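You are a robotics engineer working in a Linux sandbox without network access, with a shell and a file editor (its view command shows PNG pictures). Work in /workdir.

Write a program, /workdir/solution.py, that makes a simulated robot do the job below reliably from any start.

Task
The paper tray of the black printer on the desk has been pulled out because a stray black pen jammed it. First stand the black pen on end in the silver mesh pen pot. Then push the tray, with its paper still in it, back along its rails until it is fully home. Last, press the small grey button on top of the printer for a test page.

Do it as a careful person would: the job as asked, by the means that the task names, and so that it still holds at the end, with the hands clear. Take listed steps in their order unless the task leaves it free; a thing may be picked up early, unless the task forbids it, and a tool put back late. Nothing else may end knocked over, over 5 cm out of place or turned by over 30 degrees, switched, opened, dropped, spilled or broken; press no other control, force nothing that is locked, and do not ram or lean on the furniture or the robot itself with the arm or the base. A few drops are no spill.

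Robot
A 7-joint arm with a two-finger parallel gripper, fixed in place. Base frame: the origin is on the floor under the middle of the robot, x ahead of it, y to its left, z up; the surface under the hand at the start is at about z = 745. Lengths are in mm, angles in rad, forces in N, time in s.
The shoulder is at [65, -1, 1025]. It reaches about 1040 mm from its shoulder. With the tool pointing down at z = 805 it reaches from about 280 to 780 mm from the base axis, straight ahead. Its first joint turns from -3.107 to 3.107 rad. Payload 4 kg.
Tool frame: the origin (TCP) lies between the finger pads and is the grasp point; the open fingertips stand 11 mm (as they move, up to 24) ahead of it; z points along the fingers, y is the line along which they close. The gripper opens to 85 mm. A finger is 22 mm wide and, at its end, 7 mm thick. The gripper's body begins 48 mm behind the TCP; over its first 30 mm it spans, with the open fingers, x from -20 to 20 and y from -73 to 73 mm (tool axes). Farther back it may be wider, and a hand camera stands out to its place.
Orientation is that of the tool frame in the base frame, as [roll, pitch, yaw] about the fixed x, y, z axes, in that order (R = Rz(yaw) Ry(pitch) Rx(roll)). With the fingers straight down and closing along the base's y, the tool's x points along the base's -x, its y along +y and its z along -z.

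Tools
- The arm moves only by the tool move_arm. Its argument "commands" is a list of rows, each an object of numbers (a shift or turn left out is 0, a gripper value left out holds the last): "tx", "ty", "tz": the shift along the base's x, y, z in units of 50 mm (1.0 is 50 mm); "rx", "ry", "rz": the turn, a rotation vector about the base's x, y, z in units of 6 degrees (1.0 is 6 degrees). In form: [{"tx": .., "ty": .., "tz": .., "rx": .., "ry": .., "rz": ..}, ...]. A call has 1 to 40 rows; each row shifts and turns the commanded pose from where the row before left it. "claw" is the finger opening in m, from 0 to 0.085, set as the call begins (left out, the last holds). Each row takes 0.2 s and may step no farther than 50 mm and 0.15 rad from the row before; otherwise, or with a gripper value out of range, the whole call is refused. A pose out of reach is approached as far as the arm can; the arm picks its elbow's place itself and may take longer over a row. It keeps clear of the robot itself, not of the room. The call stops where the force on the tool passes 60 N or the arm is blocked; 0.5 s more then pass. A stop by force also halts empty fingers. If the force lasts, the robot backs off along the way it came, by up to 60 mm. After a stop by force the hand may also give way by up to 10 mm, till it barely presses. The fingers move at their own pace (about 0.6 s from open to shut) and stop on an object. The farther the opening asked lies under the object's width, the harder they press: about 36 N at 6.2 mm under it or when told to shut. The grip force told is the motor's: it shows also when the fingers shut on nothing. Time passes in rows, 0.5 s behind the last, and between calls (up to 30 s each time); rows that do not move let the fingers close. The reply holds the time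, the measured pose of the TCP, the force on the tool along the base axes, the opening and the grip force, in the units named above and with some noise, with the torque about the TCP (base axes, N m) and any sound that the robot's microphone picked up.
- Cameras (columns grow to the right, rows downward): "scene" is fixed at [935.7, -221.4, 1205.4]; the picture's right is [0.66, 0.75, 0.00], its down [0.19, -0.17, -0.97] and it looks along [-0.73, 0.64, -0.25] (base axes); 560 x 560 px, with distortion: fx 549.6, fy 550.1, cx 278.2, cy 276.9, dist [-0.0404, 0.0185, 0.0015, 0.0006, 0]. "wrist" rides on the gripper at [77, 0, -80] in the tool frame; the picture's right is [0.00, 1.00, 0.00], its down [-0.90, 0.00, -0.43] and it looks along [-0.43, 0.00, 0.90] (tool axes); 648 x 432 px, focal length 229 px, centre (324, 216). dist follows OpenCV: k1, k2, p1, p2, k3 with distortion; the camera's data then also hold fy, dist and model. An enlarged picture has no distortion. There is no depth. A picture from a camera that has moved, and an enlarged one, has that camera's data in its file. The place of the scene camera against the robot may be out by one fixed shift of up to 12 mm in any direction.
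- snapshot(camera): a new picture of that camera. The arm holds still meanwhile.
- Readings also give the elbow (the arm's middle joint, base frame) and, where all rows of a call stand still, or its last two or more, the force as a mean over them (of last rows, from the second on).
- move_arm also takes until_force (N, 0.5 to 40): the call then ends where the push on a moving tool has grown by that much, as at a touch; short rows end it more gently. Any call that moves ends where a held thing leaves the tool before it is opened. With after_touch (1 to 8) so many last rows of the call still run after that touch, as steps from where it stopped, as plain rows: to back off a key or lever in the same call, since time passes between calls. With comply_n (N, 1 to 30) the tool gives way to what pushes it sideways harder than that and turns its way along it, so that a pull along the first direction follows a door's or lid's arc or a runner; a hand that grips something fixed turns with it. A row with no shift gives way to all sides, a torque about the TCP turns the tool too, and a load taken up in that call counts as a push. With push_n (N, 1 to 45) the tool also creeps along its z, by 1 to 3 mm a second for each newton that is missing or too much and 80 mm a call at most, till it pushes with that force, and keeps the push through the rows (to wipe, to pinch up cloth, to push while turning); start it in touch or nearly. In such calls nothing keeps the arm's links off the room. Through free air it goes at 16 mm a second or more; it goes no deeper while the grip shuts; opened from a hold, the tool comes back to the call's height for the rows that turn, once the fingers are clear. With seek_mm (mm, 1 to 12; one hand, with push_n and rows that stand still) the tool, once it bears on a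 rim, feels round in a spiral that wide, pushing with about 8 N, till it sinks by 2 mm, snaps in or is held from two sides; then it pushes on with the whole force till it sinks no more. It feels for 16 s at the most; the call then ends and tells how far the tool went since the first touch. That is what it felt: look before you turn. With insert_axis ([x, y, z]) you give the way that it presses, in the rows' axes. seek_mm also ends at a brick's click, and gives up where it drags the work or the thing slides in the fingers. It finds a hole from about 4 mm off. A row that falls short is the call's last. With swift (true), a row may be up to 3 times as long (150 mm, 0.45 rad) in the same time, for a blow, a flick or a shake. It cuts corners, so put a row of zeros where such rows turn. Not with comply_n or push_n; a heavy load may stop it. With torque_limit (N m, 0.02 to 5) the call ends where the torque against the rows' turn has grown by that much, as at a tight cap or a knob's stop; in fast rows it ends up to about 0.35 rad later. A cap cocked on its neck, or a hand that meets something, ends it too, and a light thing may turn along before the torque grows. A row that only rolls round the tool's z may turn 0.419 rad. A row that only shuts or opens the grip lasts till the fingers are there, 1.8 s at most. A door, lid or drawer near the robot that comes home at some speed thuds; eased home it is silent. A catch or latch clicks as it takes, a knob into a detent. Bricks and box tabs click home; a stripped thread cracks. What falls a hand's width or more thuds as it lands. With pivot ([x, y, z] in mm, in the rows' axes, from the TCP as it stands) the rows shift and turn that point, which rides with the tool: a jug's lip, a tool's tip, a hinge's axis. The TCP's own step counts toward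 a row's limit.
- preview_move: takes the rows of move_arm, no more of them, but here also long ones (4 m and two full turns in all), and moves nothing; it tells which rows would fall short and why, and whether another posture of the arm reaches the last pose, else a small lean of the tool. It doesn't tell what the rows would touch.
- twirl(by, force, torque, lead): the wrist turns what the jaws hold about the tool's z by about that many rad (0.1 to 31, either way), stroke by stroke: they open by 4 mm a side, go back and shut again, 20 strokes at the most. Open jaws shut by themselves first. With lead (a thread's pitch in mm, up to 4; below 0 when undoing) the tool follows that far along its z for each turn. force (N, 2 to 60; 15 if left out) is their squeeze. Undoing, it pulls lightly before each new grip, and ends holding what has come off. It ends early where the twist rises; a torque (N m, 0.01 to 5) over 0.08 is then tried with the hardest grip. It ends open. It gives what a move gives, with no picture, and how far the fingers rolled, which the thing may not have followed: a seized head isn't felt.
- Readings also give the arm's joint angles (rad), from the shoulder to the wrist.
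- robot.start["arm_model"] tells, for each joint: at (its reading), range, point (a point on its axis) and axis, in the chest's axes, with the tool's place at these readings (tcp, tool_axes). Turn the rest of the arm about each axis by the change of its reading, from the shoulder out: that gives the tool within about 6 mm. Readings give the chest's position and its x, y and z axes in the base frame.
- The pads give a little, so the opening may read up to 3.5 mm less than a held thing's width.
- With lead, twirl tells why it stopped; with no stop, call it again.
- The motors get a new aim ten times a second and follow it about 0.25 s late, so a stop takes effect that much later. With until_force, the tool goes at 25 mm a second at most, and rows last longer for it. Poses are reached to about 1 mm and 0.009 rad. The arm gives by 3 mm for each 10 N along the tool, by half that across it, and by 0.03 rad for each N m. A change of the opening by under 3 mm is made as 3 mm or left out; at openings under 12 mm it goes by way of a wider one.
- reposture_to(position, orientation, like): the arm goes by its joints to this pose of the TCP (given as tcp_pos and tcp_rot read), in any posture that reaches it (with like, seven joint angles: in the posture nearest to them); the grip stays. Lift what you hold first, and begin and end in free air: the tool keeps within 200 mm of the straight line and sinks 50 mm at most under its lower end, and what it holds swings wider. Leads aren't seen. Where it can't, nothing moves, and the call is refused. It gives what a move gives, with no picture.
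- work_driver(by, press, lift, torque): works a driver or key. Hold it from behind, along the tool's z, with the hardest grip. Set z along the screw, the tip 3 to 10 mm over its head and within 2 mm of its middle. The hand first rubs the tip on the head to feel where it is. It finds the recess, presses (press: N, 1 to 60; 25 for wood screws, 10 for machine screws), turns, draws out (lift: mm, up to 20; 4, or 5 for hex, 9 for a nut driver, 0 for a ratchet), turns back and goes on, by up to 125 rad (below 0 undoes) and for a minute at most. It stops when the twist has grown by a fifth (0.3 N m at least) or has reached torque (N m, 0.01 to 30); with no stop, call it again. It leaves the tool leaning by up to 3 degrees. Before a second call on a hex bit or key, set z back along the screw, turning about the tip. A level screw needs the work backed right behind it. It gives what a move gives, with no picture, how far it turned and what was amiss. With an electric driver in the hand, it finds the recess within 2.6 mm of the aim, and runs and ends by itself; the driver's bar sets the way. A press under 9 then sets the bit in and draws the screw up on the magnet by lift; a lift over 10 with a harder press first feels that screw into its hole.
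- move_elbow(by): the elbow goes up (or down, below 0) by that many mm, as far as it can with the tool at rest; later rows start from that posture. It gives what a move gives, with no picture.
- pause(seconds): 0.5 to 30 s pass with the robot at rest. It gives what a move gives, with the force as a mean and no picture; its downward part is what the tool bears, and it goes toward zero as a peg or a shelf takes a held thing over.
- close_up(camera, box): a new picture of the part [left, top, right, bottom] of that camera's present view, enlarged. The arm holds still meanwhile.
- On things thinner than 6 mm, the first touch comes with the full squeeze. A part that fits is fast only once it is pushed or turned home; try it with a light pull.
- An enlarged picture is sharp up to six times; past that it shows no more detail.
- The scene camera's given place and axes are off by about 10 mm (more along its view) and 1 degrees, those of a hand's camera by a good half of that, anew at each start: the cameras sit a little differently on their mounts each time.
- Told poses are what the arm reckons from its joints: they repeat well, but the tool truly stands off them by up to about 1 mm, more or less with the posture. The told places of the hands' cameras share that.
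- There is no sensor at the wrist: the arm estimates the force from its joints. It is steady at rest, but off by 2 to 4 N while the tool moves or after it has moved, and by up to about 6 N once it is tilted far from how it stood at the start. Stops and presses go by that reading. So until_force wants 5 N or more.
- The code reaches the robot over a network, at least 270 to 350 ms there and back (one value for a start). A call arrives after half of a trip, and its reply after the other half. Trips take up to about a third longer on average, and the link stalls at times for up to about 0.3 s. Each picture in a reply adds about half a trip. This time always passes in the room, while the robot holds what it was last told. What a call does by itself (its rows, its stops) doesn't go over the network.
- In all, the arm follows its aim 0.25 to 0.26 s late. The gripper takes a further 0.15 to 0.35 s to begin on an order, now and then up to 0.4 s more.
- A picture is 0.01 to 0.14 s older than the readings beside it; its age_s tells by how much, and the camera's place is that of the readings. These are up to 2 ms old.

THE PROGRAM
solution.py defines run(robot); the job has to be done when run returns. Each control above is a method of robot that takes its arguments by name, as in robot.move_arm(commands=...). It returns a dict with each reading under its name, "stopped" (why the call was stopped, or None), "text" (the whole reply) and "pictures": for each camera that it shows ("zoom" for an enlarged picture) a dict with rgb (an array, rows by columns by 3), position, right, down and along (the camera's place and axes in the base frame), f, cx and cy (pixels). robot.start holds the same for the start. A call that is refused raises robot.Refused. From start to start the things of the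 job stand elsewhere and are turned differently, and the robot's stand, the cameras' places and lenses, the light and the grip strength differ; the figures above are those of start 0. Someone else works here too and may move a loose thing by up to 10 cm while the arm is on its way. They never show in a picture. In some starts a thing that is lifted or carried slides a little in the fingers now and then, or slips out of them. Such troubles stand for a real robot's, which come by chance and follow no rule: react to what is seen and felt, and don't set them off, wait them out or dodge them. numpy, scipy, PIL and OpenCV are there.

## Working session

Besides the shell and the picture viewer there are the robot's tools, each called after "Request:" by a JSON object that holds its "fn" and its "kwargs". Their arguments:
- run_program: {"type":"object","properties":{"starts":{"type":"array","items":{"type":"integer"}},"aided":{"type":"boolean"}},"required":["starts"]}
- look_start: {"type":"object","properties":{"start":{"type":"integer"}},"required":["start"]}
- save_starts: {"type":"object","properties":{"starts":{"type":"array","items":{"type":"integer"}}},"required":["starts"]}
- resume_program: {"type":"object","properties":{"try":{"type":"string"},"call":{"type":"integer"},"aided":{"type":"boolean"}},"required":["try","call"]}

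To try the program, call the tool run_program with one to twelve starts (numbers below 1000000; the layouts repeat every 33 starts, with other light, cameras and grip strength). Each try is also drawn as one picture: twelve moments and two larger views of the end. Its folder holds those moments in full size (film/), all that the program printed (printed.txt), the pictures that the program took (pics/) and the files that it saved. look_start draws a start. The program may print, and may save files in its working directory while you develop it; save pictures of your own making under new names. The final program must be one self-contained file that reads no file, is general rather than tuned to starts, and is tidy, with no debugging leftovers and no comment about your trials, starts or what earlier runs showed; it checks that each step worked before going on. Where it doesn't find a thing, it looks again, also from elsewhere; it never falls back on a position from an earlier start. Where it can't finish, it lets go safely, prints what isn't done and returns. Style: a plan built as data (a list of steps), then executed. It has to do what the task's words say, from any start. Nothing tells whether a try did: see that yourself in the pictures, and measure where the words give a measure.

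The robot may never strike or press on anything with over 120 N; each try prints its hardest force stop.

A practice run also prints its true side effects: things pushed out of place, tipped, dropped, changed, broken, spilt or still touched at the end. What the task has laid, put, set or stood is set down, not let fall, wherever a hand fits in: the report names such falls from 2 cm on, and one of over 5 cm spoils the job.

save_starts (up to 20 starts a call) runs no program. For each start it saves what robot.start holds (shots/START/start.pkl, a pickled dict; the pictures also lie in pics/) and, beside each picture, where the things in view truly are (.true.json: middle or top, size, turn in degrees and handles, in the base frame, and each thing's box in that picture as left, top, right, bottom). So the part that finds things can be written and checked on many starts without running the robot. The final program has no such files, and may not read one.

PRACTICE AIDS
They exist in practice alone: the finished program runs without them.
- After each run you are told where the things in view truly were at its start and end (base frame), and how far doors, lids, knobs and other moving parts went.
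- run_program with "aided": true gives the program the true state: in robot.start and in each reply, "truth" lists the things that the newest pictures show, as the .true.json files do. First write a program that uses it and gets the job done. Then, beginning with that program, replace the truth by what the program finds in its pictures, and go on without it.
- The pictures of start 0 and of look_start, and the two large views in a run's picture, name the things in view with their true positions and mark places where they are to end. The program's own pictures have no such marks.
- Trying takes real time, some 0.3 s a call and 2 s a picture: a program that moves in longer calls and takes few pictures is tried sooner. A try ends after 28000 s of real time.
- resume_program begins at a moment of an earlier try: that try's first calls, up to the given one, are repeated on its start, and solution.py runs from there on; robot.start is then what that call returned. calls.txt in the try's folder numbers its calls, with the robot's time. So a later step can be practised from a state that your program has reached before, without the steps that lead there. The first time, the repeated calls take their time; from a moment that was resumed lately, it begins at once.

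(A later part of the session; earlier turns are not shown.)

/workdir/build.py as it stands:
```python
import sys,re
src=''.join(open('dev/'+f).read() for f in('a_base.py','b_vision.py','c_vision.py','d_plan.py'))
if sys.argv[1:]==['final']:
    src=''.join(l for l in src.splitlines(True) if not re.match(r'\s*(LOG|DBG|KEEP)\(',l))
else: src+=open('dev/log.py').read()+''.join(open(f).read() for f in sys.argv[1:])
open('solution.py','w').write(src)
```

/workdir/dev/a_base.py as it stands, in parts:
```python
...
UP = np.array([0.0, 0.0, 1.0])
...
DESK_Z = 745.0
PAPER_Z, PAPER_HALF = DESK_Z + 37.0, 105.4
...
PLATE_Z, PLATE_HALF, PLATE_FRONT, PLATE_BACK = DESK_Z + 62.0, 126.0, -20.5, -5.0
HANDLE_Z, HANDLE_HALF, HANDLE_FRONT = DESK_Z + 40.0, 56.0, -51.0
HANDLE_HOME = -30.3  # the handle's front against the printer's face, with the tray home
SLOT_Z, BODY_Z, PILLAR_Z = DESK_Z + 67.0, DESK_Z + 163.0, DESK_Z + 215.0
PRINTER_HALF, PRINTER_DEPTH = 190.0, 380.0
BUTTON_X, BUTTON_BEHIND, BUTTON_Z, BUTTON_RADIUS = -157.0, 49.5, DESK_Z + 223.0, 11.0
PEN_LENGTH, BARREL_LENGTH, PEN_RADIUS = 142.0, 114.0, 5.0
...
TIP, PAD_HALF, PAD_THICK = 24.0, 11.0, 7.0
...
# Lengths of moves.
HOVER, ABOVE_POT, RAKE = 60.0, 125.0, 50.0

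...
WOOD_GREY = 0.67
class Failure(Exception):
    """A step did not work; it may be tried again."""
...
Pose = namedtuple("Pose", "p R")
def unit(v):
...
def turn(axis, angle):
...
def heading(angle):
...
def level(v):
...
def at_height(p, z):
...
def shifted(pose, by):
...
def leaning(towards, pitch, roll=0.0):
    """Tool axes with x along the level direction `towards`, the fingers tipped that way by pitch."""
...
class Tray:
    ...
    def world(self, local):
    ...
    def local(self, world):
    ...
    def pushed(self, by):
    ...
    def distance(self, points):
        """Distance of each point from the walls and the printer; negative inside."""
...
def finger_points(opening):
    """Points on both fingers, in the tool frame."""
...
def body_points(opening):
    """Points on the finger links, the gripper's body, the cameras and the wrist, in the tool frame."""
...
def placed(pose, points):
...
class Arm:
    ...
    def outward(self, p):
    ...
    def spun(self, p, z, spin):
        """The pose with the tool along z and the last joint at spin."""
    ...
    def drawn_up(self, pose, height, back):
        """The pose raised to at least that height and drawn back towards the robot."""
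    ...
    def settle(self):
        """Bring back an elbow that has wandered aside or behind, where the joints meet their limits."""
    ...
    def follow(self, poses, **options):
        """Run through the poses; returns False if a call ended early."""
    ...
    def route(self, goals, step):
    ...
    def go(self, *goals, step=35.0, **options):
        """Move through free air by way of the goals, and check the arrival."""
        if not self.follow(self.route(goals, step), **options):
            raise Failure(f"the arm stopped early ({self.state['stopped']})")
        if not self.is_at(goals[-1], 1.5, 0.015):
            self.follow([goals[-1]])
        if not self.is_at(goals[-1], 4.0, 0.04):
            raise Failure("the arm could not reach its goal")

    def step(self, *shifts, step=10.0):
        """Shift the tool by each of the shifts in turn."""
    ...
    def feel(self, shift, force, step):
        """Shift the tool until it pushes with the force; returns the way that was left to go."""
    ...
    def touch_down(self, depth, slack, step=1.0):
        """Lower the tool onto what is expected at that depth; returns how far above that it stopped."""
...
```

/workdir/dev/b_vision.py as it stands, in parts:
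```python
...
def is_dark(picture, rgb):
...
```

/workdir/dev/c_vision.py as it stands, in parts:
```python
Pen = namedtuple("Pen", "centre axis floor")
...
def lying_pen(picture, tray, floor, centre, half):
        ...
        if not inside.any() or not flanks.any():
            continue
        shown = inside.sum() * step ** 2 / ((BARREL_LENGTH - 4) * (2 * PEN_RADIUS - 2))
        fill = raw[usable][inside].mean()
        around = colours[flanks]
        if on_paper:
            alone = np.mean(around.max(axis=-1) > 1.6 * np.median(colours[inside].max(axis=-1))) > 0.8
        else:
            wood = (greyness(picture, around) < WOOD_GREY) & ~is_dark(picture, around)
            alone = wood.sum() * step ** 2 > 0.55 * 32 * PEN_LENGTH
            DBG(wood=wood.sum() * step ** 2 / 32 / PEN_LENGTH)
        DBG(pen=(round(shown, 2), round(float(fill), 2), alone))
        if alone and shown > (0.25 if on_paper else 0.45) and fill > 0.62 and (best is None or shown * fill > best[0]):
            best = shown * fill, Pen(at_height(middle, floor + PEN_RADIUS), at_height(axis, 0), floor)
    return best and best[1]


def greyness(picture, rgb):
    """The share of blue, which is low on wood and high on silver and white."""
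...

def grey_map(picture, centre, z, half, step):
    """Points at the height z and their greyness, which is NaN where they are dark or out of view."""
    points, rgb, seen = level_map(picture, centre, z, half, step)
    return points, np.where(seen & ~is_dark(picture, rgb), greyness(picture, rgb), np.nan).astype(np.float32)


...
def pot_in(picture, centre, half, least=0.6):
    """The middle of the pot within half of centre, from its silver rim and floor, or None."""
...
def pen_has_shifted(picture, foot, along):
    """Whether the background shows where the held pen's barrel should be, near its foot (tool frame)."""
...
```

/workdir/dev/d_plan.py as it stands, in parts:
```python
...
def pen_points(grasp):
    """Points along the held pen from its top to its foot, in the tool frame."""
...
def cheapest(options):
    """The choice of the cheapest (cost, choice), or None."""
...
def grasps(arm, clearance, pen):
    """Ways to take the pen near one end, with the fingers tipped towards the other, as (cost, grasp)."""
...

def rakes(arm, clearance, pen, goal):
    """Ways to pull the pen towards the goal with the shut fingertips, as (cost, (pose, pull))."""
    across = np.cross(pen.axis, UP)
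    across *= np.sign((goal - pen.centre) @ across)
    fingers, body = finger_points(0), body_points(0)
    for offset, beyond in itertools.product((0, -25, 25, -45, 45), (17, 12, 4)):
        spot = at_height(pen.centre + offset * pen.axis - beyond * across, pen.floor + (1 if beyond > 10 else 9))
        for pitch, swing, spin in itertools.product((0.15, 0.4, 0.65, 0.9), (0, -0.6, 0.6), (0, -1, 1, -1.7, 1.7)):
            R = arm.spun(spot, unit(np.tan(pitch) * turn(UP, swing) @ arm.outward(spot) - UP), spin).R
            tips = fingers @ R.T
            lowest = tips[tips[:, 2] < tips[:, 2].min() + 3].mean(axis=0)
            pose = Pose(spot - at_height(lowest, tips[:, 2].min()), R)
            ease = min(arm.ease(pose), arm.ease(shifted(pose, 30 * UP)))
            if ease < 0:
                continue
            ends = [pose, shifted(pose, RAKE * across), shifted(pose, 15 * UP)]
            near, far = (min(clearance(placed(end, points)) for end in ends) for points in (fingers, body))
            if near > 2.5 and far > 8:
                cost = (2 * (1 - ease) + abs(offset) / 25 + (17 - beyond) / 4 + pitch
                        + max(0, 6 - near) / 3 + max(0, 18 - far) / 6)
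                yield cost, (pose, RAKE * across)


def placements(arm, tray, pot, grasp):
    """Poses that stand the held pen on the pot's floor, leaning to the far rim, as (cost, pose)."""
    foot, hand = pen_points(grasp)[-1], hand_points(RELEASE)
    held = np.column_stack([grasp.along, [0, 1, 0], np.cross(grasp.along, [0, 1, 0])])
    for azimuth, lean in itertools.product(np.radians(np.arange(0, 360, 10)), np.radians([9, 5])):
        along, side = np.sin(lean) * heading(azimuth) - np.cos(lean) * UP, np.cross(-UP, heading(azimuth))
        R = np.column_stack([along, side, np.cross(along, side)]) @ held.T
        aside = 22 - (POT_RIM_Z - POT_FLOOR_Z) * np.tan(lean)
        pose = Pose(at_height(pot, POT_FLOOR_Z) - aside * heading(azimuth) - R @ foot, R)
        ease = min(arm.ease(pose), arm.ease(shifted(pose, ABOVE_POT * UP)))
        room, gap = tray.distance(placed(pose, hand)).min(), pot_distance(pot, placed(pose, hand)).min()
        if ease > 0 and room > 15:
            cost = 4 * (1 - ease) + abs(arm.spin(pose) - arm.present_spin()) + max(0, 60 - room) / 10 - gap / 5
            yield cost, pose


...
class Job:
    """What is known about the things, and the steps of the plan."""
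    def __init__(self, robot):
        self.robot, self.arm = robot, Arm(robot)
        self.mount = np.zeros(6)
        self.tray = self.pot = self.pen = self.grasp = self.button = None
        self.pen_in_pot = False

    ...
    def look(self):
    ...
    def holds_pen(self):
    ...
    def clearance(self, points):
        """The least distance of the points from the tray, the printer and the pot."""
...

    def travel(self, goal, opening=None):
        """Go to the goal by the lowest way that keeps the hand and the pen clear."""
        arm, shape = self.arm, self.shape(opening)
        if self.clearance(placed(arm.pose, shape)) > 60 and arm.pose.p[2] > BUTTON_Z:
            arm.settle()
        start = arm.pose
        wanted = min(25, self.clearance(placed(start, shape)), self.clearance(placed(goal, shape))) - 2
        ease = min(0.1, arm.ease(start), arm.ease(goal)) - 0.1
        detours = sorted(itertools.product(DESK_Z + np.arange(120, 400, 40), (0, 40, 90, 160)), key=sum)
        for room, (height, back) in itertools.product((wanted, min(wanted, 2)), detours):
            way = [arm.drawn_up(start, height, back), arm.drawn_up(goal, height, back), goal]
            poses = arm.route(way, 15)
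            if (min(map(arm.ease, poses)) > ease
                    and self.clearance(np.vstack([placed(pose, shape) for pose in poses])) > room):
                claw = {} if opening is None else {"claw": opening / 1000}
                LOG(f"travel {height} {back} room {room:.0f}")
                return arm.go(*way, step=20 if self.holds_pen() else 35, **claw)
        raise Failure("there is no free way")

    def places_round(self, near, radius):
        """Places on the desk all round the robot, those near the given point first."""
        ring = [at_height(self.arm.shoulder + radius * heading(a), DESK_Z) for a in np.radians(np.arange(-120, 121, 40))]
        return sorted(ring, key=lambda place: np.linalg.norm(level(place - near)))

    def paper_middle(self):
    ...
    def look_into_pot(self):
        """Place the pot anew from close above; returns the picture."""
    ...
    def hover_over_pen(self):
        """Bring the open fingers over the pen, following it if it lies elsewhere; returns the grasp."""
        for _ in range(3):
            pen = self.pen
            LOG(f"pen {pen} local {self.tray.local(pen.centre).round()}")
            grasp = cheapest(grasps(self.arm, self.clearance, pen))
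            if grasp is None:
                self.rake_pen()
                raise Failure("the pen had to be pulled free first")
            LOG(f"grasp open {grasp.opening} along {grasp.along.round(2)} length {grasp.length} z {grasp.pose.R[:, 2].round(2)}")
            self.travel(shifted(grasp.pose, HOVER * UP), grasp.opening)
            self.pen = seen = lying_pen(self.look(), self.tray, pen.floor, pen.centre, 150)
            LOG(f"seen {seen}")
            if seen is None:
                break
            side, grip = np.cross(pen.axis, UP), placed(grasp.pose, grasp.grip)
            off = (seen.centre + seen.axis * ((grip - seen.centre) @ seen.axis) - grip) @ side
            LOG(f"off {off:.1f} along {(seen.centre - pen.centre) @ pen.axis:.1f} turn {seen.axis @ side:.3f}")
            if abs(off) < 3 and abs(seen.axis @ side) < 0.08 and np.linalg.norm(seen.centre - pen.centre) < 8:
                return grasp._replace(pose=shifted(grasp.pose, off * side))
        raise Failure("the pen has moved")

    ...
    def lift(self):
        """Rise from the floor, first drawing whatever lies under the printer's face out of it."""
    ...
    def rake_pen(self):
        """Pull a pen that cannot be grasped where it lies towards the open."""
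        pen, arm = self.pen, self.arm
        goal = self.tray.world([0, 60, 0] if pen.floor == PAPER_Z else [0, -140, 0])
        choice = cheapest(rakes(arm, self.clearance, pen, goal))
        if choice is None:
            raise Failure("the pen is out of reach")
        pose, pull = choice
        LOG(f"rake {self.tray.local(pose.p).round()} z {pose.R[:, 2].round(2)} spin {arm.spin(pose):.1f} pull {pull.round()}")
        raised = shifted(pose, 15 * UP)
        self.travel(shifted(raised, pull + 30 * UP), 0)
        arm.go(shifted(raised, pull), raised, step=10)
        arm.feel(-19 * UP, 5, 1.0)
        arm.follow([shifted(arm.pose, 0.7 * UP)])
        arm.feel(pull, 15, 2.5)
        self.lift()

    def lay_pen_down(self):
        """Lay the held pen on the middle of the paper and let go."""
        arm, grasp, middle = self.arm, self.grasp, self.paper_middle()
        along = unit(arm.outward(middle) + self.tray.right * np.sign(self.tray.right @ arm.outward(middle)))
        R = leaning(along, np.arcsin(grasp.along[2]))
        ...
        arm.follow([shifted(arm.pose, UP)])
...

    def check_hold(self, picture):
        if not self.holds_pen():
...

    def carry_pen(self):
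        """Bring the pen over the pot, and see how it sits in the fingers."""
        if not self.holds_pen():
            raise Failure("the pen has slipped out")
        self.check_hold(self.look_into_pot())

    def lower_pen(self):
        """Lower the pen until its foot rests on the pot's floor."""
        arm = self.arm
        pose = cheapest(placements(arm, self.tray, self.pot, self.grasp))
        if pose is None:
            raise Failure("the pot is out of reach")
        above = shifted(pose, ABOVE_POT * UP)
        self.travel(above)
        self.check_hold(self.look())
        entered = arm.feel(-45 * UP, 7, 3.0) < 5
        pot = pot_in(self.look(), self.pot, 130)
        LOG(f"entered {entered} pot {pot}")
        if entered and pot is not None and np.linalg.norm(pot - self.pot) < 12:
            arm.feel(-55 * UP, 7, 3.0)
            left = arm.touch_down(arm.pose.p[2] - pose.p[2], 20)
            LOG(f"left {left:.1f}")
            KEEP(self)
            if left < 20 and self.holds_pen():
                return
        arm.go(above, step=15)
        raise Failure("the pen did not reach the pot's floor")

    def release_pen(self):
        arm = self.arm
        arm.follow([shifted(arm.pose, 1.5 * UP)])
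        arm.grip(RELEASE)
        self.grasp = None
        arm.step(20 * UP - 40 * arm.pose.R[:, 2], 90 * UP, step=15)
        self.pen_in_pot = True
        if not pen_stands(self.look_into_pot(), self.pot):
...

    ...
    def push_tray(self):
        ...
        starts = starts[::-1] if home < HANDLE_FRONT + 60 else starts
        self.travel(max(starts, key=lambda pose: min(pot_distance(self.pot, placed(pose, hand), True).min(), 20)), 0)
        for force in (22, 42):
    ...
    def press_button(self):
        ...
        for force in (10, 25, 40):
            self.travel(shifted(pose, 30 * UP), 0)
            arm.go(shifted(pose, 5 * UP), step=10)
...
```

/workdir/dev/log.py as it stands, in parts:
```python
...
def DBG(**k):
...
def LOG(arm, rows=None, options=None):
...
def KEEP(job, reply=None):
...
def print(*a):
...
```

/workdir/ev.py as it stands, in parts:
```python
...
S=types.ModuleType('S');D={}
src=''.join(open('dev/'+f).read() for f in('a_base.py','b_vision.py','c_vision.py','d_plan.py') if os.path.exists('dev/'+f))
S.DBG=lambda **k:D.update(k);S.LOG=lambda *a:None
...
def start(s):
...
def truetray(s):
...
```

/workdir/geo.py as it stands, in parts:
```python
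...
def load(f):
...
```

View /workdir/my/a.png

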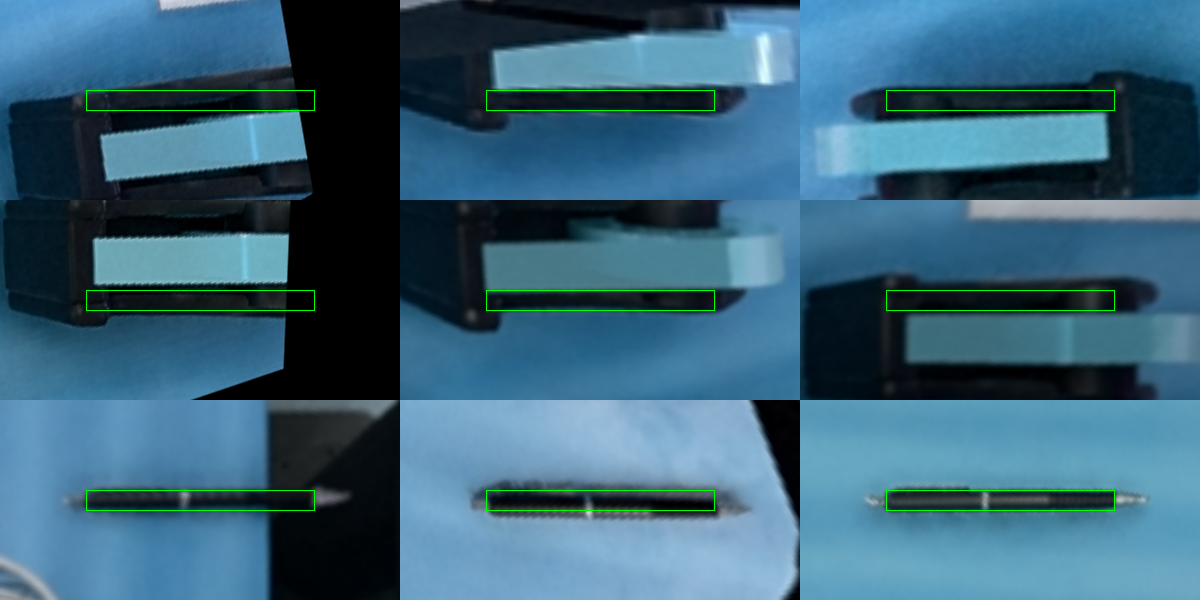

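```bash
cd /workdir && python - <<'E'
def sub(f,a,b,n=1):
    s=open(f).read(); assert s.count(a)>=1,(f,a); assert n==0 or s.count(a)==n,(f,a,s.count(a)); open(f,'w').write(s.replace(a,b))
def between(f,a,b,new):
    s=open(f).read(); i=s.index(a); j=s.index(b,i); open(f,'w').write(s[:i]+new+s[j:])
A,B,C,D=['dev/'+x for x in('a_base.py','b_vision.py','c_vision.py','d_plan.py')]
between(C,'            wood = (greyness(picture, around)','        DBG(pen=','''            alone = wood_share(picture, around[side[flanks] < 0], around[side[flanks] > 0]) * step ** 2 > 0.55 * 32 * PEN_LENGTH
''')
sub(C,'''            alone = wood_share(picture, around[side[flanks] < 0], around[side[flanks] > 0]) * step ** 2 > 0.55 * 32 * PEN_LENGTH
''','''            wood = wood_on_both(picture, around[side[flanks] < 0], around[side[flanks] > 0])
            alone = wood * step ** 2 > 0.55 * 32 * PEN_LENGTH
''')
sub(C,'def grey_map(','''def wood_on_both(picture, left, right):
    """How many of two sets of colours are wood; 0 unless it is of the same hue in both."""
    woods = [rgb[(greyness(picture, rgb) < WOOD_GREY) & ~is_dark(picture, rgb)] for rgb in (left, right)]
    if min(map(len, woods)) == 0:
        return 0
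    hues = [np.median(wood[:, 1] / wood[:, 0]) for wood in woods]
    DBG(hue=abs(hues[0] - hues[1]))
    return sum(map(len, woods)) if abs(hues[0] - hues[1]) < 0.05 else 0


def grey_map(''')
E
python e11.py runs/008_start11 runs/009_start24 runs/012_start2[4679] runs/012_start30 | cut -c1-400
cat > t9.py <<'E'
from ev import *
class R: pass
seen=set()
for s in range(33):
    d,T=start(s);t=truetray(s);key=tuple(t.values[:3].round(1))
    if key in seen: continue
    seen.add(key)
    r=R();r.start=d;j=S.Job(r);j.tray=t;j.pot=np.array(T['pen pot']['centre'])
    o=[s,t.origin[:2].round(),j.tray.local(j.arm.shoulder)[:2].round()]
    for x in(-30,30):
        best=None
        for y in range(160,216,6):
            pen=S.Pen(t.world([x,y,787]),t.right,782.)
            if next(S.rakes(j.arm,j.clearance,pen,t.world([0,60,0])),None) is None: break
            best=y
        o.append(best)
    print(*o,flush=True)
E
time python t9.py
```

```text
008_start11 n=32 11:12 11:13 12:3 12:3 13:3 13:3 14:6 14:6 15:12 15:12 16:2 16:2 17:3 17:3 18:4 18:4
009_start24 n=26 
012_start24 n=36 
012_start26 n=10 
012_start27 n=8 
012_start29 n=16 8:4 8:4 9:6 9:6 10:6 10:6 11:5 11:5
012_start30 n=100 9:miss 9:miss 10:5 10:5 11:5 11:4 12:miss 12:miss 13:miss 13:miss 14:4 14:4 15:4 15:4 16:miss 16:miss 17:miss 17:miss 18:4 18:5 19:4 19:4 20:miss 20:miss 21:miss 21:miss 22:5 22:4 23:4 23:4 24:miss 24:miss 25:miss 25:miss 26:4 26:4 27:4 27:4 28:miss 28:miss 29:miss 29:miss 30:4 30:5 31:3 31:4 32:miss 32:miss 33:miss 33:miss 34:4 34:4 35:4 35:5 36:miss 36:miss 37:miss 37:miss 38:4
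0 [490. 476.] [-430. -476.] 178 178
1 [390. 476.] [-330. -476.] 178 178
4 [390. 526.] [-330. -526.] 178 178
5 [ 476. -390.] [-390. -416.] 178 178
6 [ 476. -440.] [-440. -416.] 178 178
12 [440. 476.] [-380. -476.] 178 178
15 [440. 526.] [-380. -526.] 178 178
18 [ 526. -440.] [-440. -466.] 178 178
21 [ 526. -390.] [-390. -466.] 178 178
real	0m23.333s
user	0m23.456s
sys	0m0.064s
```

```bash
cd /workdir && python - <<'E'
def sub(f,a,b,n=1):
    s=open(f).read(); assert s.count(a)>=1,(f,a); assert n==0 or s.count(a)==n,(f,a,s.count(a)); open(f,'w').write(s.replace(a,b))
def between(f,a,b,new):
    s=open(f).read(); i=s.index(a); j=s.index(b,i); open(f,'w').write(s[:i]+new+s[j:])
A,B,C,D=['dev/'+x for x in('a_base.py','b_vision.py','c_vision.py','d_plan.py')]
between(D,'def rakes(','def placements','''def rakes(arm, clearance, pen, goal):
    """Ways to pull the pen towards the goal with the shut fingertips, as (cost, (pose over it, pull))."""
    across = np.cross(pen.axis, UP)
    across *= np.sign((goal - pen.centre) @ across)
    fingers, body = finger_points(0), body_points(0)
    leans = itertools.product((0.15, 0.4, 0.65, 0.9, 1.1), (0, -0.6, 0.6), (0, -0.5, 0.5, -1, 1, -1.7, 1.7, -2.4, 2.4))
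    for pitch, swing, spin in leans:
        R = arm.spun(pen.centre, unit(np.tan(pitch) * turn(UP, swing) @ arm.outward(pen.centre) - UP), spin).R
        tips = fingers @ R.T
        lowest = at_height(tips[tips[:, 2] < tips[:, 2].min() + 3].mean(axis=0), tips[:, 2].min())
        for offset, beyond in itertools.product((0, -25, 25, -45, 45), (17, 12, 4)):
            spot = at_height(pen.centre + offset * pen.axis - beyond * across, pen.floor + OVER_PEN)
            pose = Pose(spot - lowest, R)
            down = shifted(pose, (1 - OVER_PEN if beyond > 10 else -6) * UP)
            if clearance(placed(pose, fingers)) < 2.5:
                continue
            ease = min(arm.ease(down), arm.ease(shifted(pose, 20 * UP)))
            ends = [pose, down, shifted(down, RAKE * across)]
            near, far = (clearance(np.vstack([placed(end, points) for end in ends])) for points in (fingers, body))
            if ease > 0 and near > 2.5 and far > 8:
                cost = (2 * (1 - ease) + abs(offset) / 25 + (17 - beyond) / 4 + pitch
                        + max(0, 6 - near) / 3 + max(0, 18 - far) / 6)
                yield cost, (pose, RAKE * across)


''')
sub(A,'HOVER, ABOVE_POT, RAKE = 60.0, 125.0, 50.0','HOVER, ABOVE_POT, OVER_PEN, RAKE = 60.0, 125.0, 14.0, 50.0')
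E
sed -i 's/range(160,216,6)/range(178,216,4)/' t9.py; time python t9.py
```

```text
0 [490. 476.] [-430. -476.] 182 182
1 [390. 476.] [-330. -476.] 182 182
4 [390. 526.] [-330. -526.] 182 178
5 [ 476. -390.] [-390. -416.] 182 182
6 [ 476. -440.] [-440. -416.] 182 182
12 [440. 476.] [-380. -476.] 182 182
15 [440. 526.] [-380. -526.] 182 178
18 [ 526. -440.] [-440. -466.] 182 182
21 [ 526. -390.] [-390. -466.] 182 182
real	0m16.782s
user	0m16.943s
sys	0m0.040s
```

```bash
cd /workdir && python - <<'E'
def sub(f,a,b,n=1):
    s=open(f).read(); assert s.count(a)>=1,(f,a); assert n==0 or s.count(a)==n,(f,a,s.count(a)); open(f,'w').write(s.replace(a,b))
def between(f,a,b,new):
    s=open(f).read(); i=s.index(a); j=s.index(b,i); open(f,'w').write(s[:i]+new+s[j:])
A,B,C,D=['dev/'+x for x in('a_base.py','b_vision.py','c_vision.py','d_plan.py')]
sub(A,'60.0, 125.0, 14.0, 50.0','60.0, 125.0, 15.0, 50.0')
sub(A,'''with the tray home
''','''with the tray home
FACE_FARTHEST = 223.0  # how much paper shows with the tray just short of its outer stop
''')
between(D,'    def travel(self, goal','    def places_round','''    def travel(self, *goals, opening=None):
        """Go through the goals by the lowest way that keeps the hand and the pen clear."""
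        arm, shape = self.arm, self.shape(opening)
        if self.clearance(placed(arm.pose, shape)) > 60 and arm.pose.p[2] > BUTTON_Z:
            arm.settle()
        given = [arm.pose, *goals]
        wanted = min(25, *(self.clearance(placed(pose, shape)) for pose in given)) - 2
        ease = min(0.1, *map(arm.ease, given)) - 0.1
        detours = sorted(itertools.product(DESK_Z + np.arange(120, 400, 40), (0, 40, 90, 160)), key=sum)
        for room, (height, back) in itertools.product((wanted, min(wanted, 2)), detours):
            way = [arm.drawn_up(pose, height, back) for pose in given[:2]] + given[1:]
            poses = arm.route(way, 15)
            if (min(map(arm.ease, poses)) > ease
                    and self.clearance(np.vstack([placed(pose, shape) for pose in poses])) > room):
                claw = {} if opening is None else {"claw": opening / 1000}
                LOG(f"travel {height} {back} room {room:.0f}")
                return arm.go(*way, **claw)
        raise Failure("there is no free way")

''')
sub(D,'HOVER * UP), grasp.opening)','HOVER * UP), opening=grasp.opening)')
sub(D,'True).min(), 20)), 0)','True).min(), 20)), opening=0)')
sub(D,'self.travel(shifted(pose, 30 * UP), 0)','self.travel(shifted(pose, 30 * UP), opening=0)')
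between(D,'        if choice is None:\n            raise Failure("the pen is out of reach")','    def lay_pen_down','''        if choice is None and pen.floor == PAPER_Z and self.tray.face < FACE_FARTHEST - 8:
            return self.draw_tray_out()
        if choice is None:
            raise Failure("the pen is out of reach")
        pose, pull = choice
        LOG(f"rake {self.tray.local(pose.p).round()} z {pose.R[:, 2].round(2)} spin {arm.spin(pose):.1f} pull {pull.round()}")
        self.travel(shifted(pose, pull + 30 * UP), opening=0)
        arm.go(shifted(pose, pull), pose, step=10)
        arm.feel(-(OVER_PEN + 3) * UP, 5, 1.0)
        arm.follow([shifted(arm.pose, 0.7 * UP)])
        arm.feel(pull, 15, 2.5)
        self.lift()

    def draw_tray_out(self):
        """Draw the tray out as far as it goes, by the inside of its front plate."""
        arm, tray = self.arm, self.tray
        R = leaning(-tray.inward, 0.0)
        pose = Pose(tray.world([0, PLATE_BACK + 10 + PAD_HALF, PAPER_Z + 10 + TIP]), R)
        self.travel(shifted(pose, 40 * UP), opening=0)
        arm.go(pose, step=10)
        arm.feel(-(10 + FACE_FARTHEST - tray.face) * tray.inward, 35, 1.5)
        self.tray = tray.pushed(min(tray.local(arm.pose.p)[1] - PAD_HALF - PLATE_BACK, 0))
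        LOG(f"drawn out to {self.tray.face:.1f}")
        arm.step(6 * tray.inward, HOVER * UP)

''')
between(D,'    def check_hold','    def release_pen','''    def carry_pen(self):
        """Turn the pen upright over the open desk, bring it over the pot and see how it sits in the fingers."""
        if not self.holds_pen():
            raise Failure("the pen has slipped out")
        self.stand = cheapest(placements(self.arm, self.tray, self.pot, self.grasp))
        if self.stand is None:
            raise Failure("the pot is out of reach")
        above = shifted(self.stand, ABOVE_POT * UP)
        before = shifted(above, 130 * unit(level(self.paper_middle() - self.pot)))
        roomy = self.arm.ease(before) > 0.2 and self.clearance(placed(before, self.shape())) > 25
        self.travel(*([before, above] if roomy else [above]))
        if pen_has_shifted(self.look(), pen_points(self.grasp)[-1], self.grasp.along):
            raise Failure("the pen has shifted in the fingers")
        LOG(f"hold is good, roomy {roomy}")

    def lower_pen(self):
        """Lower the pen until its foot rests on the pot's floor."""
        arm, above = self.arm, self.arm.pose
        entered = arm.feel(-45 * UP, 7, 4.0) < 5 and self.holds_pen()
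        pot = pot_in(self.look(), self.pot, 130, 0.45)
        LOG(f"entered {entered} pot {pot} {pot is not None and np.linalg.norm(pot - self.pot).round(1)}")
        if entered and pot is not None and np.linalg.norm(pot - self.pot) < 8:
            arm.feel(-55 * UP, 7, 4.0)
            if self.holds_pen():
                left = arm.touch_down(arm.pose.p[2] - self.stand.p[2], 20)
                LOG(f"left {left:.1f}")
                KEEP(self)
                if left < 20 and self.holds_pen():
                    return
        arm.follow([above])
        if self.holds_pen():
            self.look_into_pot()
        raise Failure("the pen did not reach the pot's floor")

''')
sub(D,'self.pen = self.grasp = self.button = None','self.pen = self.grasp = self.stand = self.button = None')
sub(A,'''            raise Failure(f"the arm stopped early ({self.state['stopped']})")''','''            raise Failure("the arm " + self.state["stopped"].split(";")[0])''')
E
python build.py; cat > t10.py <<'E'
# planner coverage for pens on the desk and on the paper
from ev import *
class R: pass
rng=np.random.default_rng(0)
for s in (0,1,4,5,6,18):
    d,T=start(s);t=truetray(s);r=R();r.start=d;j=S.Job(r);j.tray=t;j.pot=np.array(T['pen pot']['centre'])
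    o=dict(g=0,r=0,n=0);bad=[]
    while sum(o.values())<40:
        c=t.world([rng.uniform(-165,170),rng.uniform(-400,-40),750]);a=S.heading(rng.uniform(0,np.pi))
        pts=c+np.linspace(-71,71,15)[:,None]*a
        if t.distance(pts).min()<6 or np.linalg.norm((pts-j.pot)[:,:2],axis=1).min()<46: continue
        pen=S.Pen(c,a,745.)
        if next(S.grasps(j.arm,j.clearance,pen),None): o['g']+=1
        elif next(S.rakes(j.arm,j.clearance,pen,t.world([0,-140,0])),None): o['r']+=1
        else: o['n']+=1;bad.append((t.local(c)[:2].round().tolist(),round(np.linalg.norm((c-j.arm.shoulder)[:2]))))
    print(s,o,bad,flush=True)
E
time python t10.py
```

```text
0 {'g': 36, 'r': 3, 'n': 1} [([-29.0, -329.0], 427)]
1 {'g': 36, 'r': 3, 'n': 1} [([-162.0, -269.0], 267)]
4 {'g': 37, 'r': 2, 'n': 1} [([-133.0, -398.0], 235)]
5 {'g': 34, 'r': 4, 'n': 2} [([-114.0, -328.0], 290), ([-124.0, -372.0], 270)]
6 {'g': 34, 'r': 4, 'n': 2} [([-162.0, -295.0], 303), ([-114.0, -319.0], 340)]
18 {'g': 37, 'r': 3, 'n': 0} []
real	0m19.773s
user	0m19.937s
sys	0m0.024s
```

Request:
{"fn": "run_program", "kwargs": {"starts": [24,30,9,17], "aided": true}}

```text
start 24: the program ran to its end; ended at 167 s after 58 calls; force stops 0; side effects: none; picture: runs/013_start24/film.png
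truly, at the start (base frame, mm): pen middle [382.0, 687.0, 787.0], turned 15.0 degrees; pen pot middle [350.0, 250.0, 794.0], turned 90.0 degrees; laser printer paper tray middle [390.0, 621.0, 774.0], slid to 220.0 (shut 0.0, open 246.0); laser printer print button middle [233.0, 775.0, 964.0], slid to -0.0 (shut 0.0, open 3.0)
truly, at the end (base frame, mm): pen middle [331.0, 265.0, 818.0], turned -38.0 degrees; pen pot middle [350.0, 250.0, 794.0], turned 90.0 degrees; laser printer paper tray middle [390.0, 841.0, 774.0], slid to 0.0 (shut 0.0, open 246.0); laser printer print button middle [233.0, 775.0, 964.0], slid to -0.0 (shut 0.0, open 3.0); invoice middle [-50.0, 470.0, 746.0], turned 170.0 degrees; mobile phone middle [-95.0, 392.0, 751.0], turned 90.0 degrees
truly, parts that move: laser printer paper tray slides from 0 (shut) to 246 (open) mm: 220 at the start, -0 to 220.4 on the way, 0 at the end; laser printer print button slides from 0 (shut) to 3 (open) mm: -0 at the start, -0 to 3 on the way, -0 at the end; stapler arm turns from 0 (shut) to 9 (open) degrees: -0 at the start, -0 to -0 on the way, -0 at the end; computer power button slides from 0 (shut) to 3 (open) mm: -0 at the start, -0 to -0 on the way, -0 at the end
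Could not pick up the pen: the pen had to be pulled free first.
The job is done.

start 30: the program ran to its end; ended at 131 s after 50 calls; force stops 0; side effects: none; picture: runs/013_start30/film.png
truly, at the start (base frame, mm): pen middle [502.0, 552.0, 787.0], turned 85.0 degrees; pen pot middle [400.0, 200.0, 794.0], turned 90.0 degrees; laser printer paper tray middle [440.0, 571.0, 774.0], slid to 220.0 (shut 0.0, open 246.0); laser printer print button middle [283.0, 725.0, 964.0], slid to -0.0 (shut 0.0, open 3.0)
truly, at the end (base frame, mm): pen middle [413.0, 180.0, 818.0], turned 126.0 degrees; pen pot middle [400.0, 200.0, 794.0], turned 90.0 degrees; laser printer paper tray middle [440.0, 791.0, 774.0], slid to 0.0 (shut 0.0, open 246.0); laser printer print button middle [283.0, 725.0, 964.0], slid to -0.0 (shut 0.0, open 3.0); invoice middle [0.0, 420.0, 746.0], turned 170.0 degrees; mobile phone middle [-45.0, 342.0, 751.0], turned 90.0 degrees; tape dispenser middle [150.0, 610.0, 781.0], turned 170.0 degrees
truly, parts that move: laser printer paper tray slides from 0 (shut) to 246 (open) mm: 220 at the start, -0 to 220 on the way, 0 at the end; laser printer print button slides from 0 (shut) to 3 (open) mm: -0 at the start, -0 to 3 on the way, -0 at the end; stapler arm turns from 0 (shut) to 9 (open) degrees: -0 at the start, -0 to -0 on the way, -0 at the end; computer power button slides from 0 (shut) to 3 (open) mm: -0 at the start, -0 to -0 on the way, -0 at the end
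The job is done.

start 9: the program ran to its end; ended at 275 s after 116 calls; force stops 0; side effects: none; picture: runs/013_start9/film.png
truly, at the start (base frame, mm): pen middle [428.0, 494.0, 787.0], turned -164.0 degrees; pen pot middle [350.0, 200.0, 794.0], turned 90.0 degrees; laser printer paper tray middle [390.0, 571.0, 774.0], slid to 220.0 (shut 0.0, open 246.0); laser printer print button middle [233.0, 725.0, 964.0], slid to -0.0 (shut 0.0, open 3.0); invoice middle [-50.0, 420.0, 746.0], turned 170.0 degrees; mobile phone middle [-95.0, 342.0, 751.0], turned 90.0 degrees; tape dispenser middle [100.0, 610.0, 781.0], turned 170.0 degrees
truly, at the end (base frame, mm): pen middle [394.0, 550.0, 786.0], turned 29.0 degrees; pen pot middle [350.0, 200.0, 794.0], turned 90.0 degrees; laser printer paper tray middle [390.0, 572.0, 774.0], slid to 219.4 (shut 0.0, open 246.0); laser printer print button middle [233.0, 725.0, 964.0], slid to -0.0 (shut 0.0, open 3.0)
truly, parts that move: laser printer paper tray slides from 0 (shut) to 246 (open) mm: 220 at the start, 219.4 to 220 on the way, 219.4 at the end; laser printer print button slides from 0 (shut) to 3 (open) mm: -0 at the start, -0 to -0 on the way, -0 at the end; stapler arm turns from 0 (shut) to 9 (open) degrees: -0 at the start, -0 to -0 on the way, -0 at the end
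Could not stand the pen on the pot's floor: the pen did not reach the pot's floor.
Could not stand the pen on the pot's floor: the pen did not reach the pot's floor.
Could not stand the pen on the pot's floor: the pen did not reach the pot's floor.
Could not stand the pen on the pot's floor: the pen did not reach the pot's floor.
Could not stand the pen on the pot's floor: the pen did not reach the pot's floor.
Could not stand the pen on the pot's floor: the pen did not reach the pot's floor.
Could not stand the pen on the pot's floor: the pen did not reach the pot's floor.
Could not stand the pen on the pot's floor: the pen did not reach the pot's floor.
Could not stand the pen on the pot's floor: the arm stopped in row 13: the arm was blocked (forearm on the robot's body).
Could not carry the pen to the pot: the arm stopped in row 3: the arm was blocked (forearm on the robot's body).
Could not stand the pen on the pot's floor: the pen did not reach the pot's floor.
Not done: stand the pen on the pot's floor, let go of the pen, push the tray home, find the button, press the button.

start 17: the program ran to its end; ended at 152 s after 60 calls; force stops 0; side effects: none; picture: runs/013_start17/film.png
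truly, at the start (base frame, mm): pen middle [480.0, 587.0, 787.0], turned -160.0 degrees; pen pot middle [400.0, 200.0, 794.0], turned 90.0 degrees; laser printer paper tray middle [440.0, 571.0, 774.0], slid to 220.0 (shut 0.0, open 246.0); laser printer print button middle [283.0, 725.0, 964.0], slid to -0.0 (shut 0.0, open 3.0); price list middle [425.0, -175.0, 750.0], turned 95.0 degrees
truly, at the end (base frame, mm): pen middle [398.0, 225.0, 819.0], turned 104.0 degrees; pen pot middle [400.0, 200.0, 794.0], turned 90.0 degrees; laser printer paper tray middle [440.0, 791.0, 774.0], slid to 0.0 (shut 0.0, open 246.0); laser printer print button middle [283.0, 725.0, 964.0], slid to -0.0 (shut 0.0, open 3.0); invoice middle [0.0, 420.0, 746.0], turned 170.0 degrees; mobile phone middle [-45.0, 342.0, 751.0], turned 90.0 degrees; tape dispenser middle [150.0, 610.0, 781.0], turned 170.0 degrees
truly, parts that move: laser printer paper tray slides from 0 (shut) to 246 (open) mm: 220 at the start, 0 to 220 on the way, 0 at the end; laser printer print button slides from 0 (shut) to 3 (open) mm: -0 at the start, -0 to 3 on the way, -0 at the end; stapler arm turns from 0 (shut) to 9 (open) degrees: -0 at the start, -0 to -0 on the way, -0 at the end; computer power button slides from 0 (shut) to 3 (open) mm: -0 at the start, -0 to -0 on the way, -0 at the end
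Could not pick up the pen: the fingers missed the pen.
Could not stand the pen on the pot's floor: the pen did not reach the pot's floor.
Could not carry the pen to the pot: the pen has slipped out.
The job is done.
```

```bash
cd /workdir && grep -h "entered" runs/013_*/log.txt | cut -c1-120 | head -8; grep -n -A7 "== carry" runs/013_start9/log.txt | grep -v "^.*#" | sed -E 's/F=\[[^]]*\]//' | cut -c1-190 | tail -32; python shots.py 2 0 8,9,10,12 runs/013_start9
```

```text
# entered False pot [401.59698236 203.19111057 745.        ] 4.1 {'pot': 0.7699999809265137}
# entered True pot [348.33869061 251.23144736 745.        ] 3.0 {'pot': 0.800000011920929}
# entered True pot [405.40701828 195.30509875 745.        ] 6.4 {'pot': 0.8299999833106995}
# entered True pot [362.51268279 193.74963768 745.        ] 10.8 {'pot': 0.550000011920929}
# entered True pot [362.51268279 193.74963768 745.        ] 13.3 {'pot': 0.550000011920929}
# entered True pot [362.51268279 193.74963768 745.        ] 13.6 {'pot': 0.5600000023841858}
# entered True pot [362.51268279 193.74963768 745.        ] 13.6 {'pot': 0.550000011920929}
# entered True pot [362.51268279 193.74963768 745.        ] 13.6 {'pot': 0.5400000214576721}
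110-  t=127.1 n=12 {'until_force': 7} p=[349.8, 196.2, 941.5]  w=12.4 g=33.9 q=[1.72, 0.88, 0.76, 1.81, 0.43, 1.29, 0.85] ez=1289 
111-@ 21 lower_pen w=12.4 pen [356.0, 181.0, 893.0] 131.0 81 inhand along 4.7 side -2.2 out 0.4 tilt exp 81 pot [350.0, 200.0, 794.0]
--
121-  t=139.8 n=25 {} p=[349.9, 195.9, 987.3]  w=12.4 g=33.4 q=[1.74, 0.78, 0.78, 1.79, 0.48, 1.37, 0.89] ez=1319 
122-@ 23 carry_pen w=12.4 pen [356.0, 180.0, 938.0] 133.0 81 inhand along 5.6 side -2.8 out 0.8 tilt exp 81 pot [350.0, 200.0, 794.0]
125-  t=143.4 n=12 {'until_force': 7} p=[350.0, 195.4, 941.2]  w=12.4 g=34.0 q=[1.72, 0.88, 0.75, 1.82, 0.44, 1.29, 0.84] ez=1290 
126-@ 24 lower_pen w=12.4 pen [356.0, 179.0, 893.0] 133.0 81 inhand along 4.4 side -2.9 out 1.0 tilt exp 81 pot [350.0, 200.0, 794.0]
--
136-  t=156.2 n=25 {} p=[349.7, 195.9, 987.5]  w=12.4 g=33.6 q=[1.76, 0.8, 0.83, 1.79, 0.45, 1.36, 0.92] ez=1315 
137-@ 26 carry_pen w=12.4 pen [356.0, 180.0, 938.0] 131.0 81 inhand along 5.5 side -2.5 out 1.3 tilt exp 81 pot [350.0, 200.0, 794.0]
140-  t=159.8 n=12 {'until_force': 7} p=[349.8, 195.6, 941.2]  w=12.4 g=33.8 q=[1.73, 0.89, 0.78, 1.81, 0.42, 1.28, 0.87] ez=1287 
141-@ 27 lower_pen w=12.4 pen [356.0, 180.0, 893.0] 131.0 81 inhand along 4.4 side -2.4 out 0.7 tilt exp 81 pot [350.0, 200.0, 794.0]
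--
151-  t=172.5 n=25 {} p=[351.3, 196.6, 988.1]  w=12.4 g=33.6 q=[1.74, 0.79, 0.81, 1.78, 0.46, 1.37, 0.92] ez=1316 
152-@ 29 carry_pen w=12.4 pen [357.0, 181.0, 939.0] 131.0 80 inhand along 5.2 side -2.8 out 0.7 tilt exp 81 pot [350.0, 200.0, 794.0]
155-  t=176.2 n=12 {'until_force': 7} p=[351.1, 196.2, 941.7]  w=12.4 g=33.2 q=[1.72, 0.88, 0.76, 1.81, 0.43, 1.29, 0.86] ez=1290 
156-@ 30 lower_pen w=12.4 pen [357.0, 181.0, 893.0] 131.0 80 inhand along 4.9 side -2.3 out 0.4 tilt exp 81 pot [350.0, 200.0, 794.0]
--
166-  t=189.0 n=25 {} p=[348.3, 195.3, 987.8]  w=12.4 g=33.8 q=[1.74, 0.78, 0.79, 1.79, 0.47, 1.37, 0.9] ez=1319 
167-@ 32 carry_pen w=12.4 pen [354.0, 180.0, 939.0] 131.0 81 inhand along 5.1 side -2.6 out 0.3 tilt exp 81 pot [350.0, 200.0, 794.0]
170-  t=192.7 n=12 {'until_force': 7} p=[348.6, 195.6, 942.0]  w=12.4 g=33.9 q=[1.72, 0.87, 0.74, 1.81, 0.44, 1.29, 0.84] ez=1292 
171-@ 33 lower_pen w=12.4 pen [354.0, 180.0, 893.0] 131.0 81 inhand along 5.3 side -2.9 out 0.4 tilt exp 81 pot [350.0, 200.0, 794.0]
--
179-  t=199.0 n=16 {} p=[332.3, 168.9, 988.6]  w=12.4 g=34.0 q=[1.62, 0.22, 0.91, 1.96, 0.19, 1.13, 0.74] ez=1435 {'stopped': "stopped in row 3: the arm was blocked (forearm on the robot's b
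180-!! Could not carry the pen to the pot: the arm stopped in row 3: the arm was blocked (forearm on the robot's body).
183-  t=203.7 n=19 {} p=[354.9, 528.5, 935.7]  w=12.4 g=34.3 q=[1.6, 0.76, 0.88, 1.36, -0.53, 1.04, -0.19] ez=1326 
184-  t=204.7 n=1 {} p=[353.9, 530.6, 935.9]  w=12.4 g=33.8 q=[1.61, 0.76, 0.88, 1.37, -0.53, 1.02, -0.19] ez=1327 
--
209-  t=242.7 n=27 {} p=[346.3, 198.7, 986.5]  w=12.4 g=33.9 q=[0.25, 0.71, 0.45, 1.77, -0.86, 1.84, -0.32] ez=1342 
210-@ 36 carry_pen w=12.4 pen [337.0, 211.0, 938.0] -60.0 84 inhand along 5.0 side -0.8 out 1.2 tilt exp 81 pot [350.0, 200.0, 794.0]
213-  t=246.3 n=12 {'until_force': 7} p=[346.8, 198.9, 940.2]  w=12.4 g=34.0 q=[0.23, 0.8, 0.43, 1.79, -0.87, 1.77, -0.24] ez=1315 
214-@ 37 lower_pen w=12.4 pen [338.0, 211.0, 892.0] -60.0 84 inhand along 4.8 side -1.1 out 0.6 tilt exp 81 pot [350.0, 200.0, 794.0]
```

View /workdir/my/a.png

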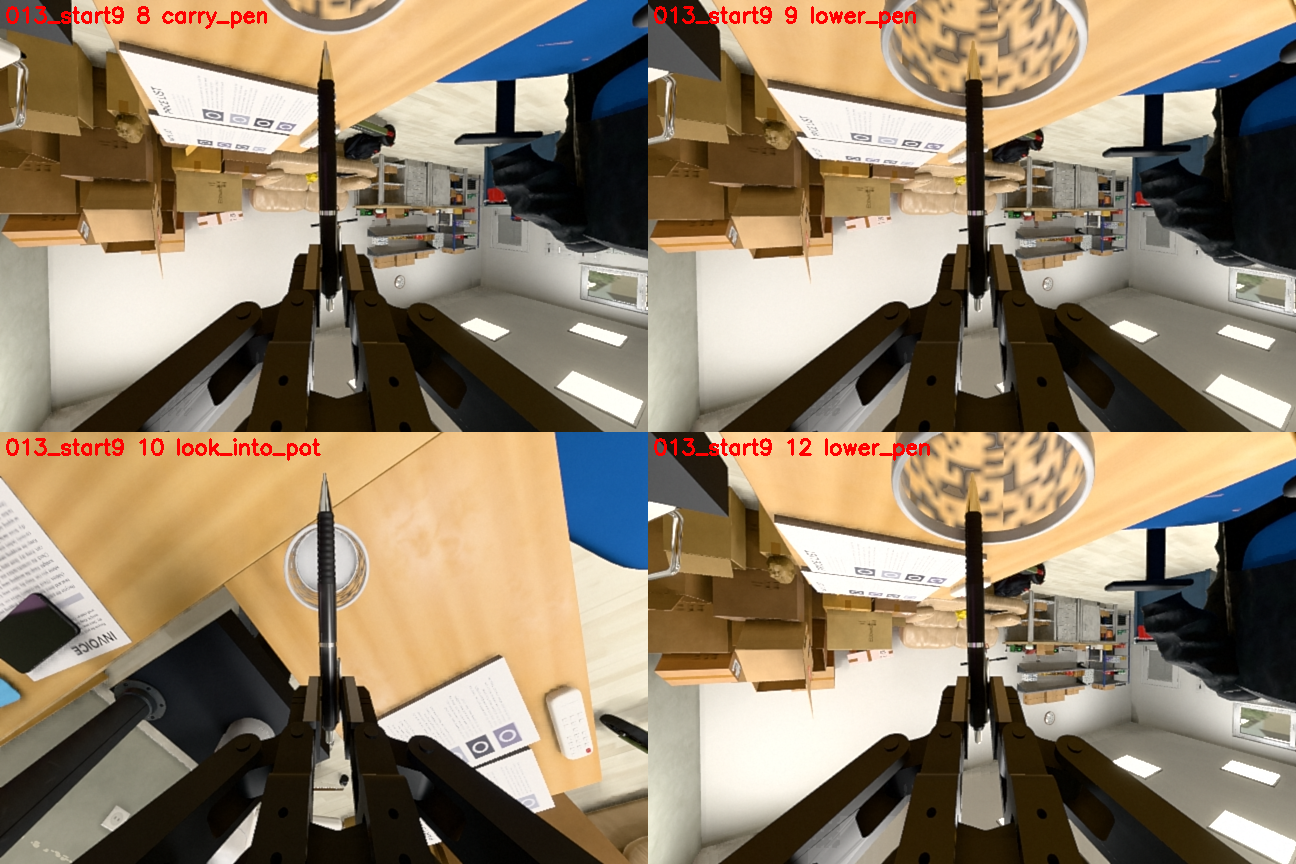

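```bash
cd /workdir && sed -n 166,186p runs/013_start9/log.txt | cut -c1-260; grep -n -i "block" -r runs/013_start9/calls.txt runs/013_start9/printed.txt | head; ls runs/013_start9 runs/013_start9/film; grep -l blocked runs/*/log.txt; python - <<'E'
import pickle,numpy as np
d=pickle.load(open('shots/9/start.pkl','rb'));m=d['arm_model']
for k,v in m.items(): print(k,np.round(v,2).tolist())
E
```

```text
  t=189.0 n=25 {} p=[348.3, 195.3, 987.8] F=[1.8, -2.6, 0.7] w=12.4 g=33.8 q=[1.74, 0.78, 0.79, 1.79, 0.47, 1.37, 0.9] ez=1319 
@ 32 carry_pen w=12.4 pen [354.0, 180.0, 939.0] 131.0 81 inhand along 5.1 side -2.6 out 0.3 tilt exp 81 pot [350.0, 200.0, 794.0]
# hold is good, roomy True {'missing': 0, 'clear': 0.94, 'width': 8.5}
# == stand the pen on the pot's floor 
  t=192.7 n=12 {'until_force': 7} p=[348.6, 195.6, 942.0] F=[0.7, -2.6, 1.3] w=12.4 g=33.9 q=[1.72, 0.87, 0.74, 1.81, 0.44, 1.29, 0.84] ez=1292 
@ 33 lower_pen w=12.4 pen [354.0, 180.0, 893.0] 131.0 81 inhand along 5.3 side -2.9 out 0.4 tilt exp 81 pot [350.0, 200.0, 794.0]
# entered True pot [362.51268279 193.74963768 745.        ] 14.3 {'pot': 0.5600000023841858}
  t=194.2 n=1 {} p=[348.0, 195.6, 988.2] F=[-0.2, -3.4, 0.2] w=12.4 g=34.1 q=[1.75, 0.78, 0.79, 1.79, 0.47, 1.37, 0.9] ez=1320 
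# travel 865.0 0 room 23 
  t=197.6 n=20 {} p=[331.8, 165.5, 986.8] F=[0.4, 0.0, -0.3] w=12.4 g=33.8 q=[1.63, 0.22, 0.93, 1.97, 0.19, 1.12, 0.72] ez=1434 {'stopped': "stopped in row 13: the arm was blocked (forearm on the robot's body); the commanded pose i"}
!! Could not stand the pen on the pot's floor: the arm stopped in row 13: the arm was blocked (forearm on the robot's body).
# == carry the pen to the pot 
# travel 865.0 0 room 23 
  t=199.0 n=16 {} p=[332.3, 168.9, 988.6] F=[-0.5, 0.4, -0.5] w=12.4 g=34.0 q=[1.62, 0.22, 0.91, 1.96, 0.19, 1.13, 0.74] ez=1435 {'stopped': "stopped in row 3: the arm was blocked (forearm on the robot's body); the commanded pose is"}
!! Could not carry the pen to the pot: the arm stopped in row 3: the arm was blocked (forearm on the robot's body).
# == find the pen 
# travel 865.0 0 room 23 
  t=203.7 n=19 {} p=[354.9, 528.5, 935.7] F=[-0.2, 1.5, -0.6] w=12.4 g=34.3 q=[1.6, 0.76, 0.88, 1.36, -0.53, 1.04, -0.19] ez=1326 
  t=204.7 n=1 {} p=[353.9, 530.6, 935.9] F=[1.0, 1.1, 0.1] w=12.4 g=33.8 q=[1.61, 0.76, 0.88, 1.37, -0.53, 1.02, -0.19] ez=1327 
  t=211.1 n=28 {'until_force': 7} p=[354.6, 529.8, 826.3] F=[1.4, 1.2, 0.5] w=12.4 g=33.8 q=[1.57, 0.89, 0.78, 1.5, -0.65, 0.78, -0.11] ez=1287 
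  t=214.7 n=16 {'until_force': 5} p=[354.3, 530.7, 810.2] F=[0.9, 1.3, 1.2] w=12.0 g=33.8 q=[1.56, 0.91, 0.76, 1.51, -0.66, 0.75, -0.1] ez=1280 {'stopped': 'stopped in row 14: the force on the tool changed by as much as was asked; the commanded po'}
runs/013_start9/printed.txt:9:Could not stand the pen on the pot's floor: the arm stopped in row 13: the arm was blocked (forearm on the robot's body).
runs/013_start9/printed.txt:10:Could not carry the pen to the pot: the arm stopped in row 3: the arm was blocked (forearm on the robot's body).
runs/013_start9:
calls.txt
film
film.png
log.txt
pics
printed.txt
shots.pkl
solution.py

runs/013_start9/film:
00_0s.png
01_21s.png
02_43s.png
03_63s.png
04_80s.png
05_96s.png
06_107s.png
07_133s.png
08_166s.png
09_199s.png
10_236s.png
11_275s.png
runs/008_start24/log.txt
runs/013_start9/log.txt
at [1.39, 0.11, -0.0, 1.48, 0.01, 1.55, 1.75]
range [[-3.05, 3.05], [-2.2, 2.2], [-3.05, 3.05], [0.03, 2.53], [-3.05, 3.05], [-2.04, 2.04], [-3.05, 3.05]]
point [[60.0, 0.0, -128.4], [65.3, -1.0, 0.0], [75.7, 20.8, 209.1], [73.6, 44.8, 418.2], [104.2, 251.0, 414.7], [122.7, 355.3, 413.0], [123.4, 355.4, 245.5]]
axis [[0.0, 0.0, 1.0], [-0.98, 0.18, 0.0], [-0.02, -0.11, -0.99], [-0.98, 0.18, 0.0], [-0.18, -0.98, 0.02], [-0.98, 0.18, -0.0], [-0.01, -0.0, 1.0]]Traceback (most recent call last):
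  File "<stdin>", line 3, in <module>
    return _wrapfunc(a, 'round', decimals=decimals, out=out)
    return _wrapit(obj, method, *args, **kwds)
    result = getattr(arr, method)(*args, **kwds)
numpy._core._exceptions._UFuncOutputCastingError: Cannot cast ufunc 'multiply' output from dtype('float64') to dtype('bool') with casting rule 'same_kind'
```

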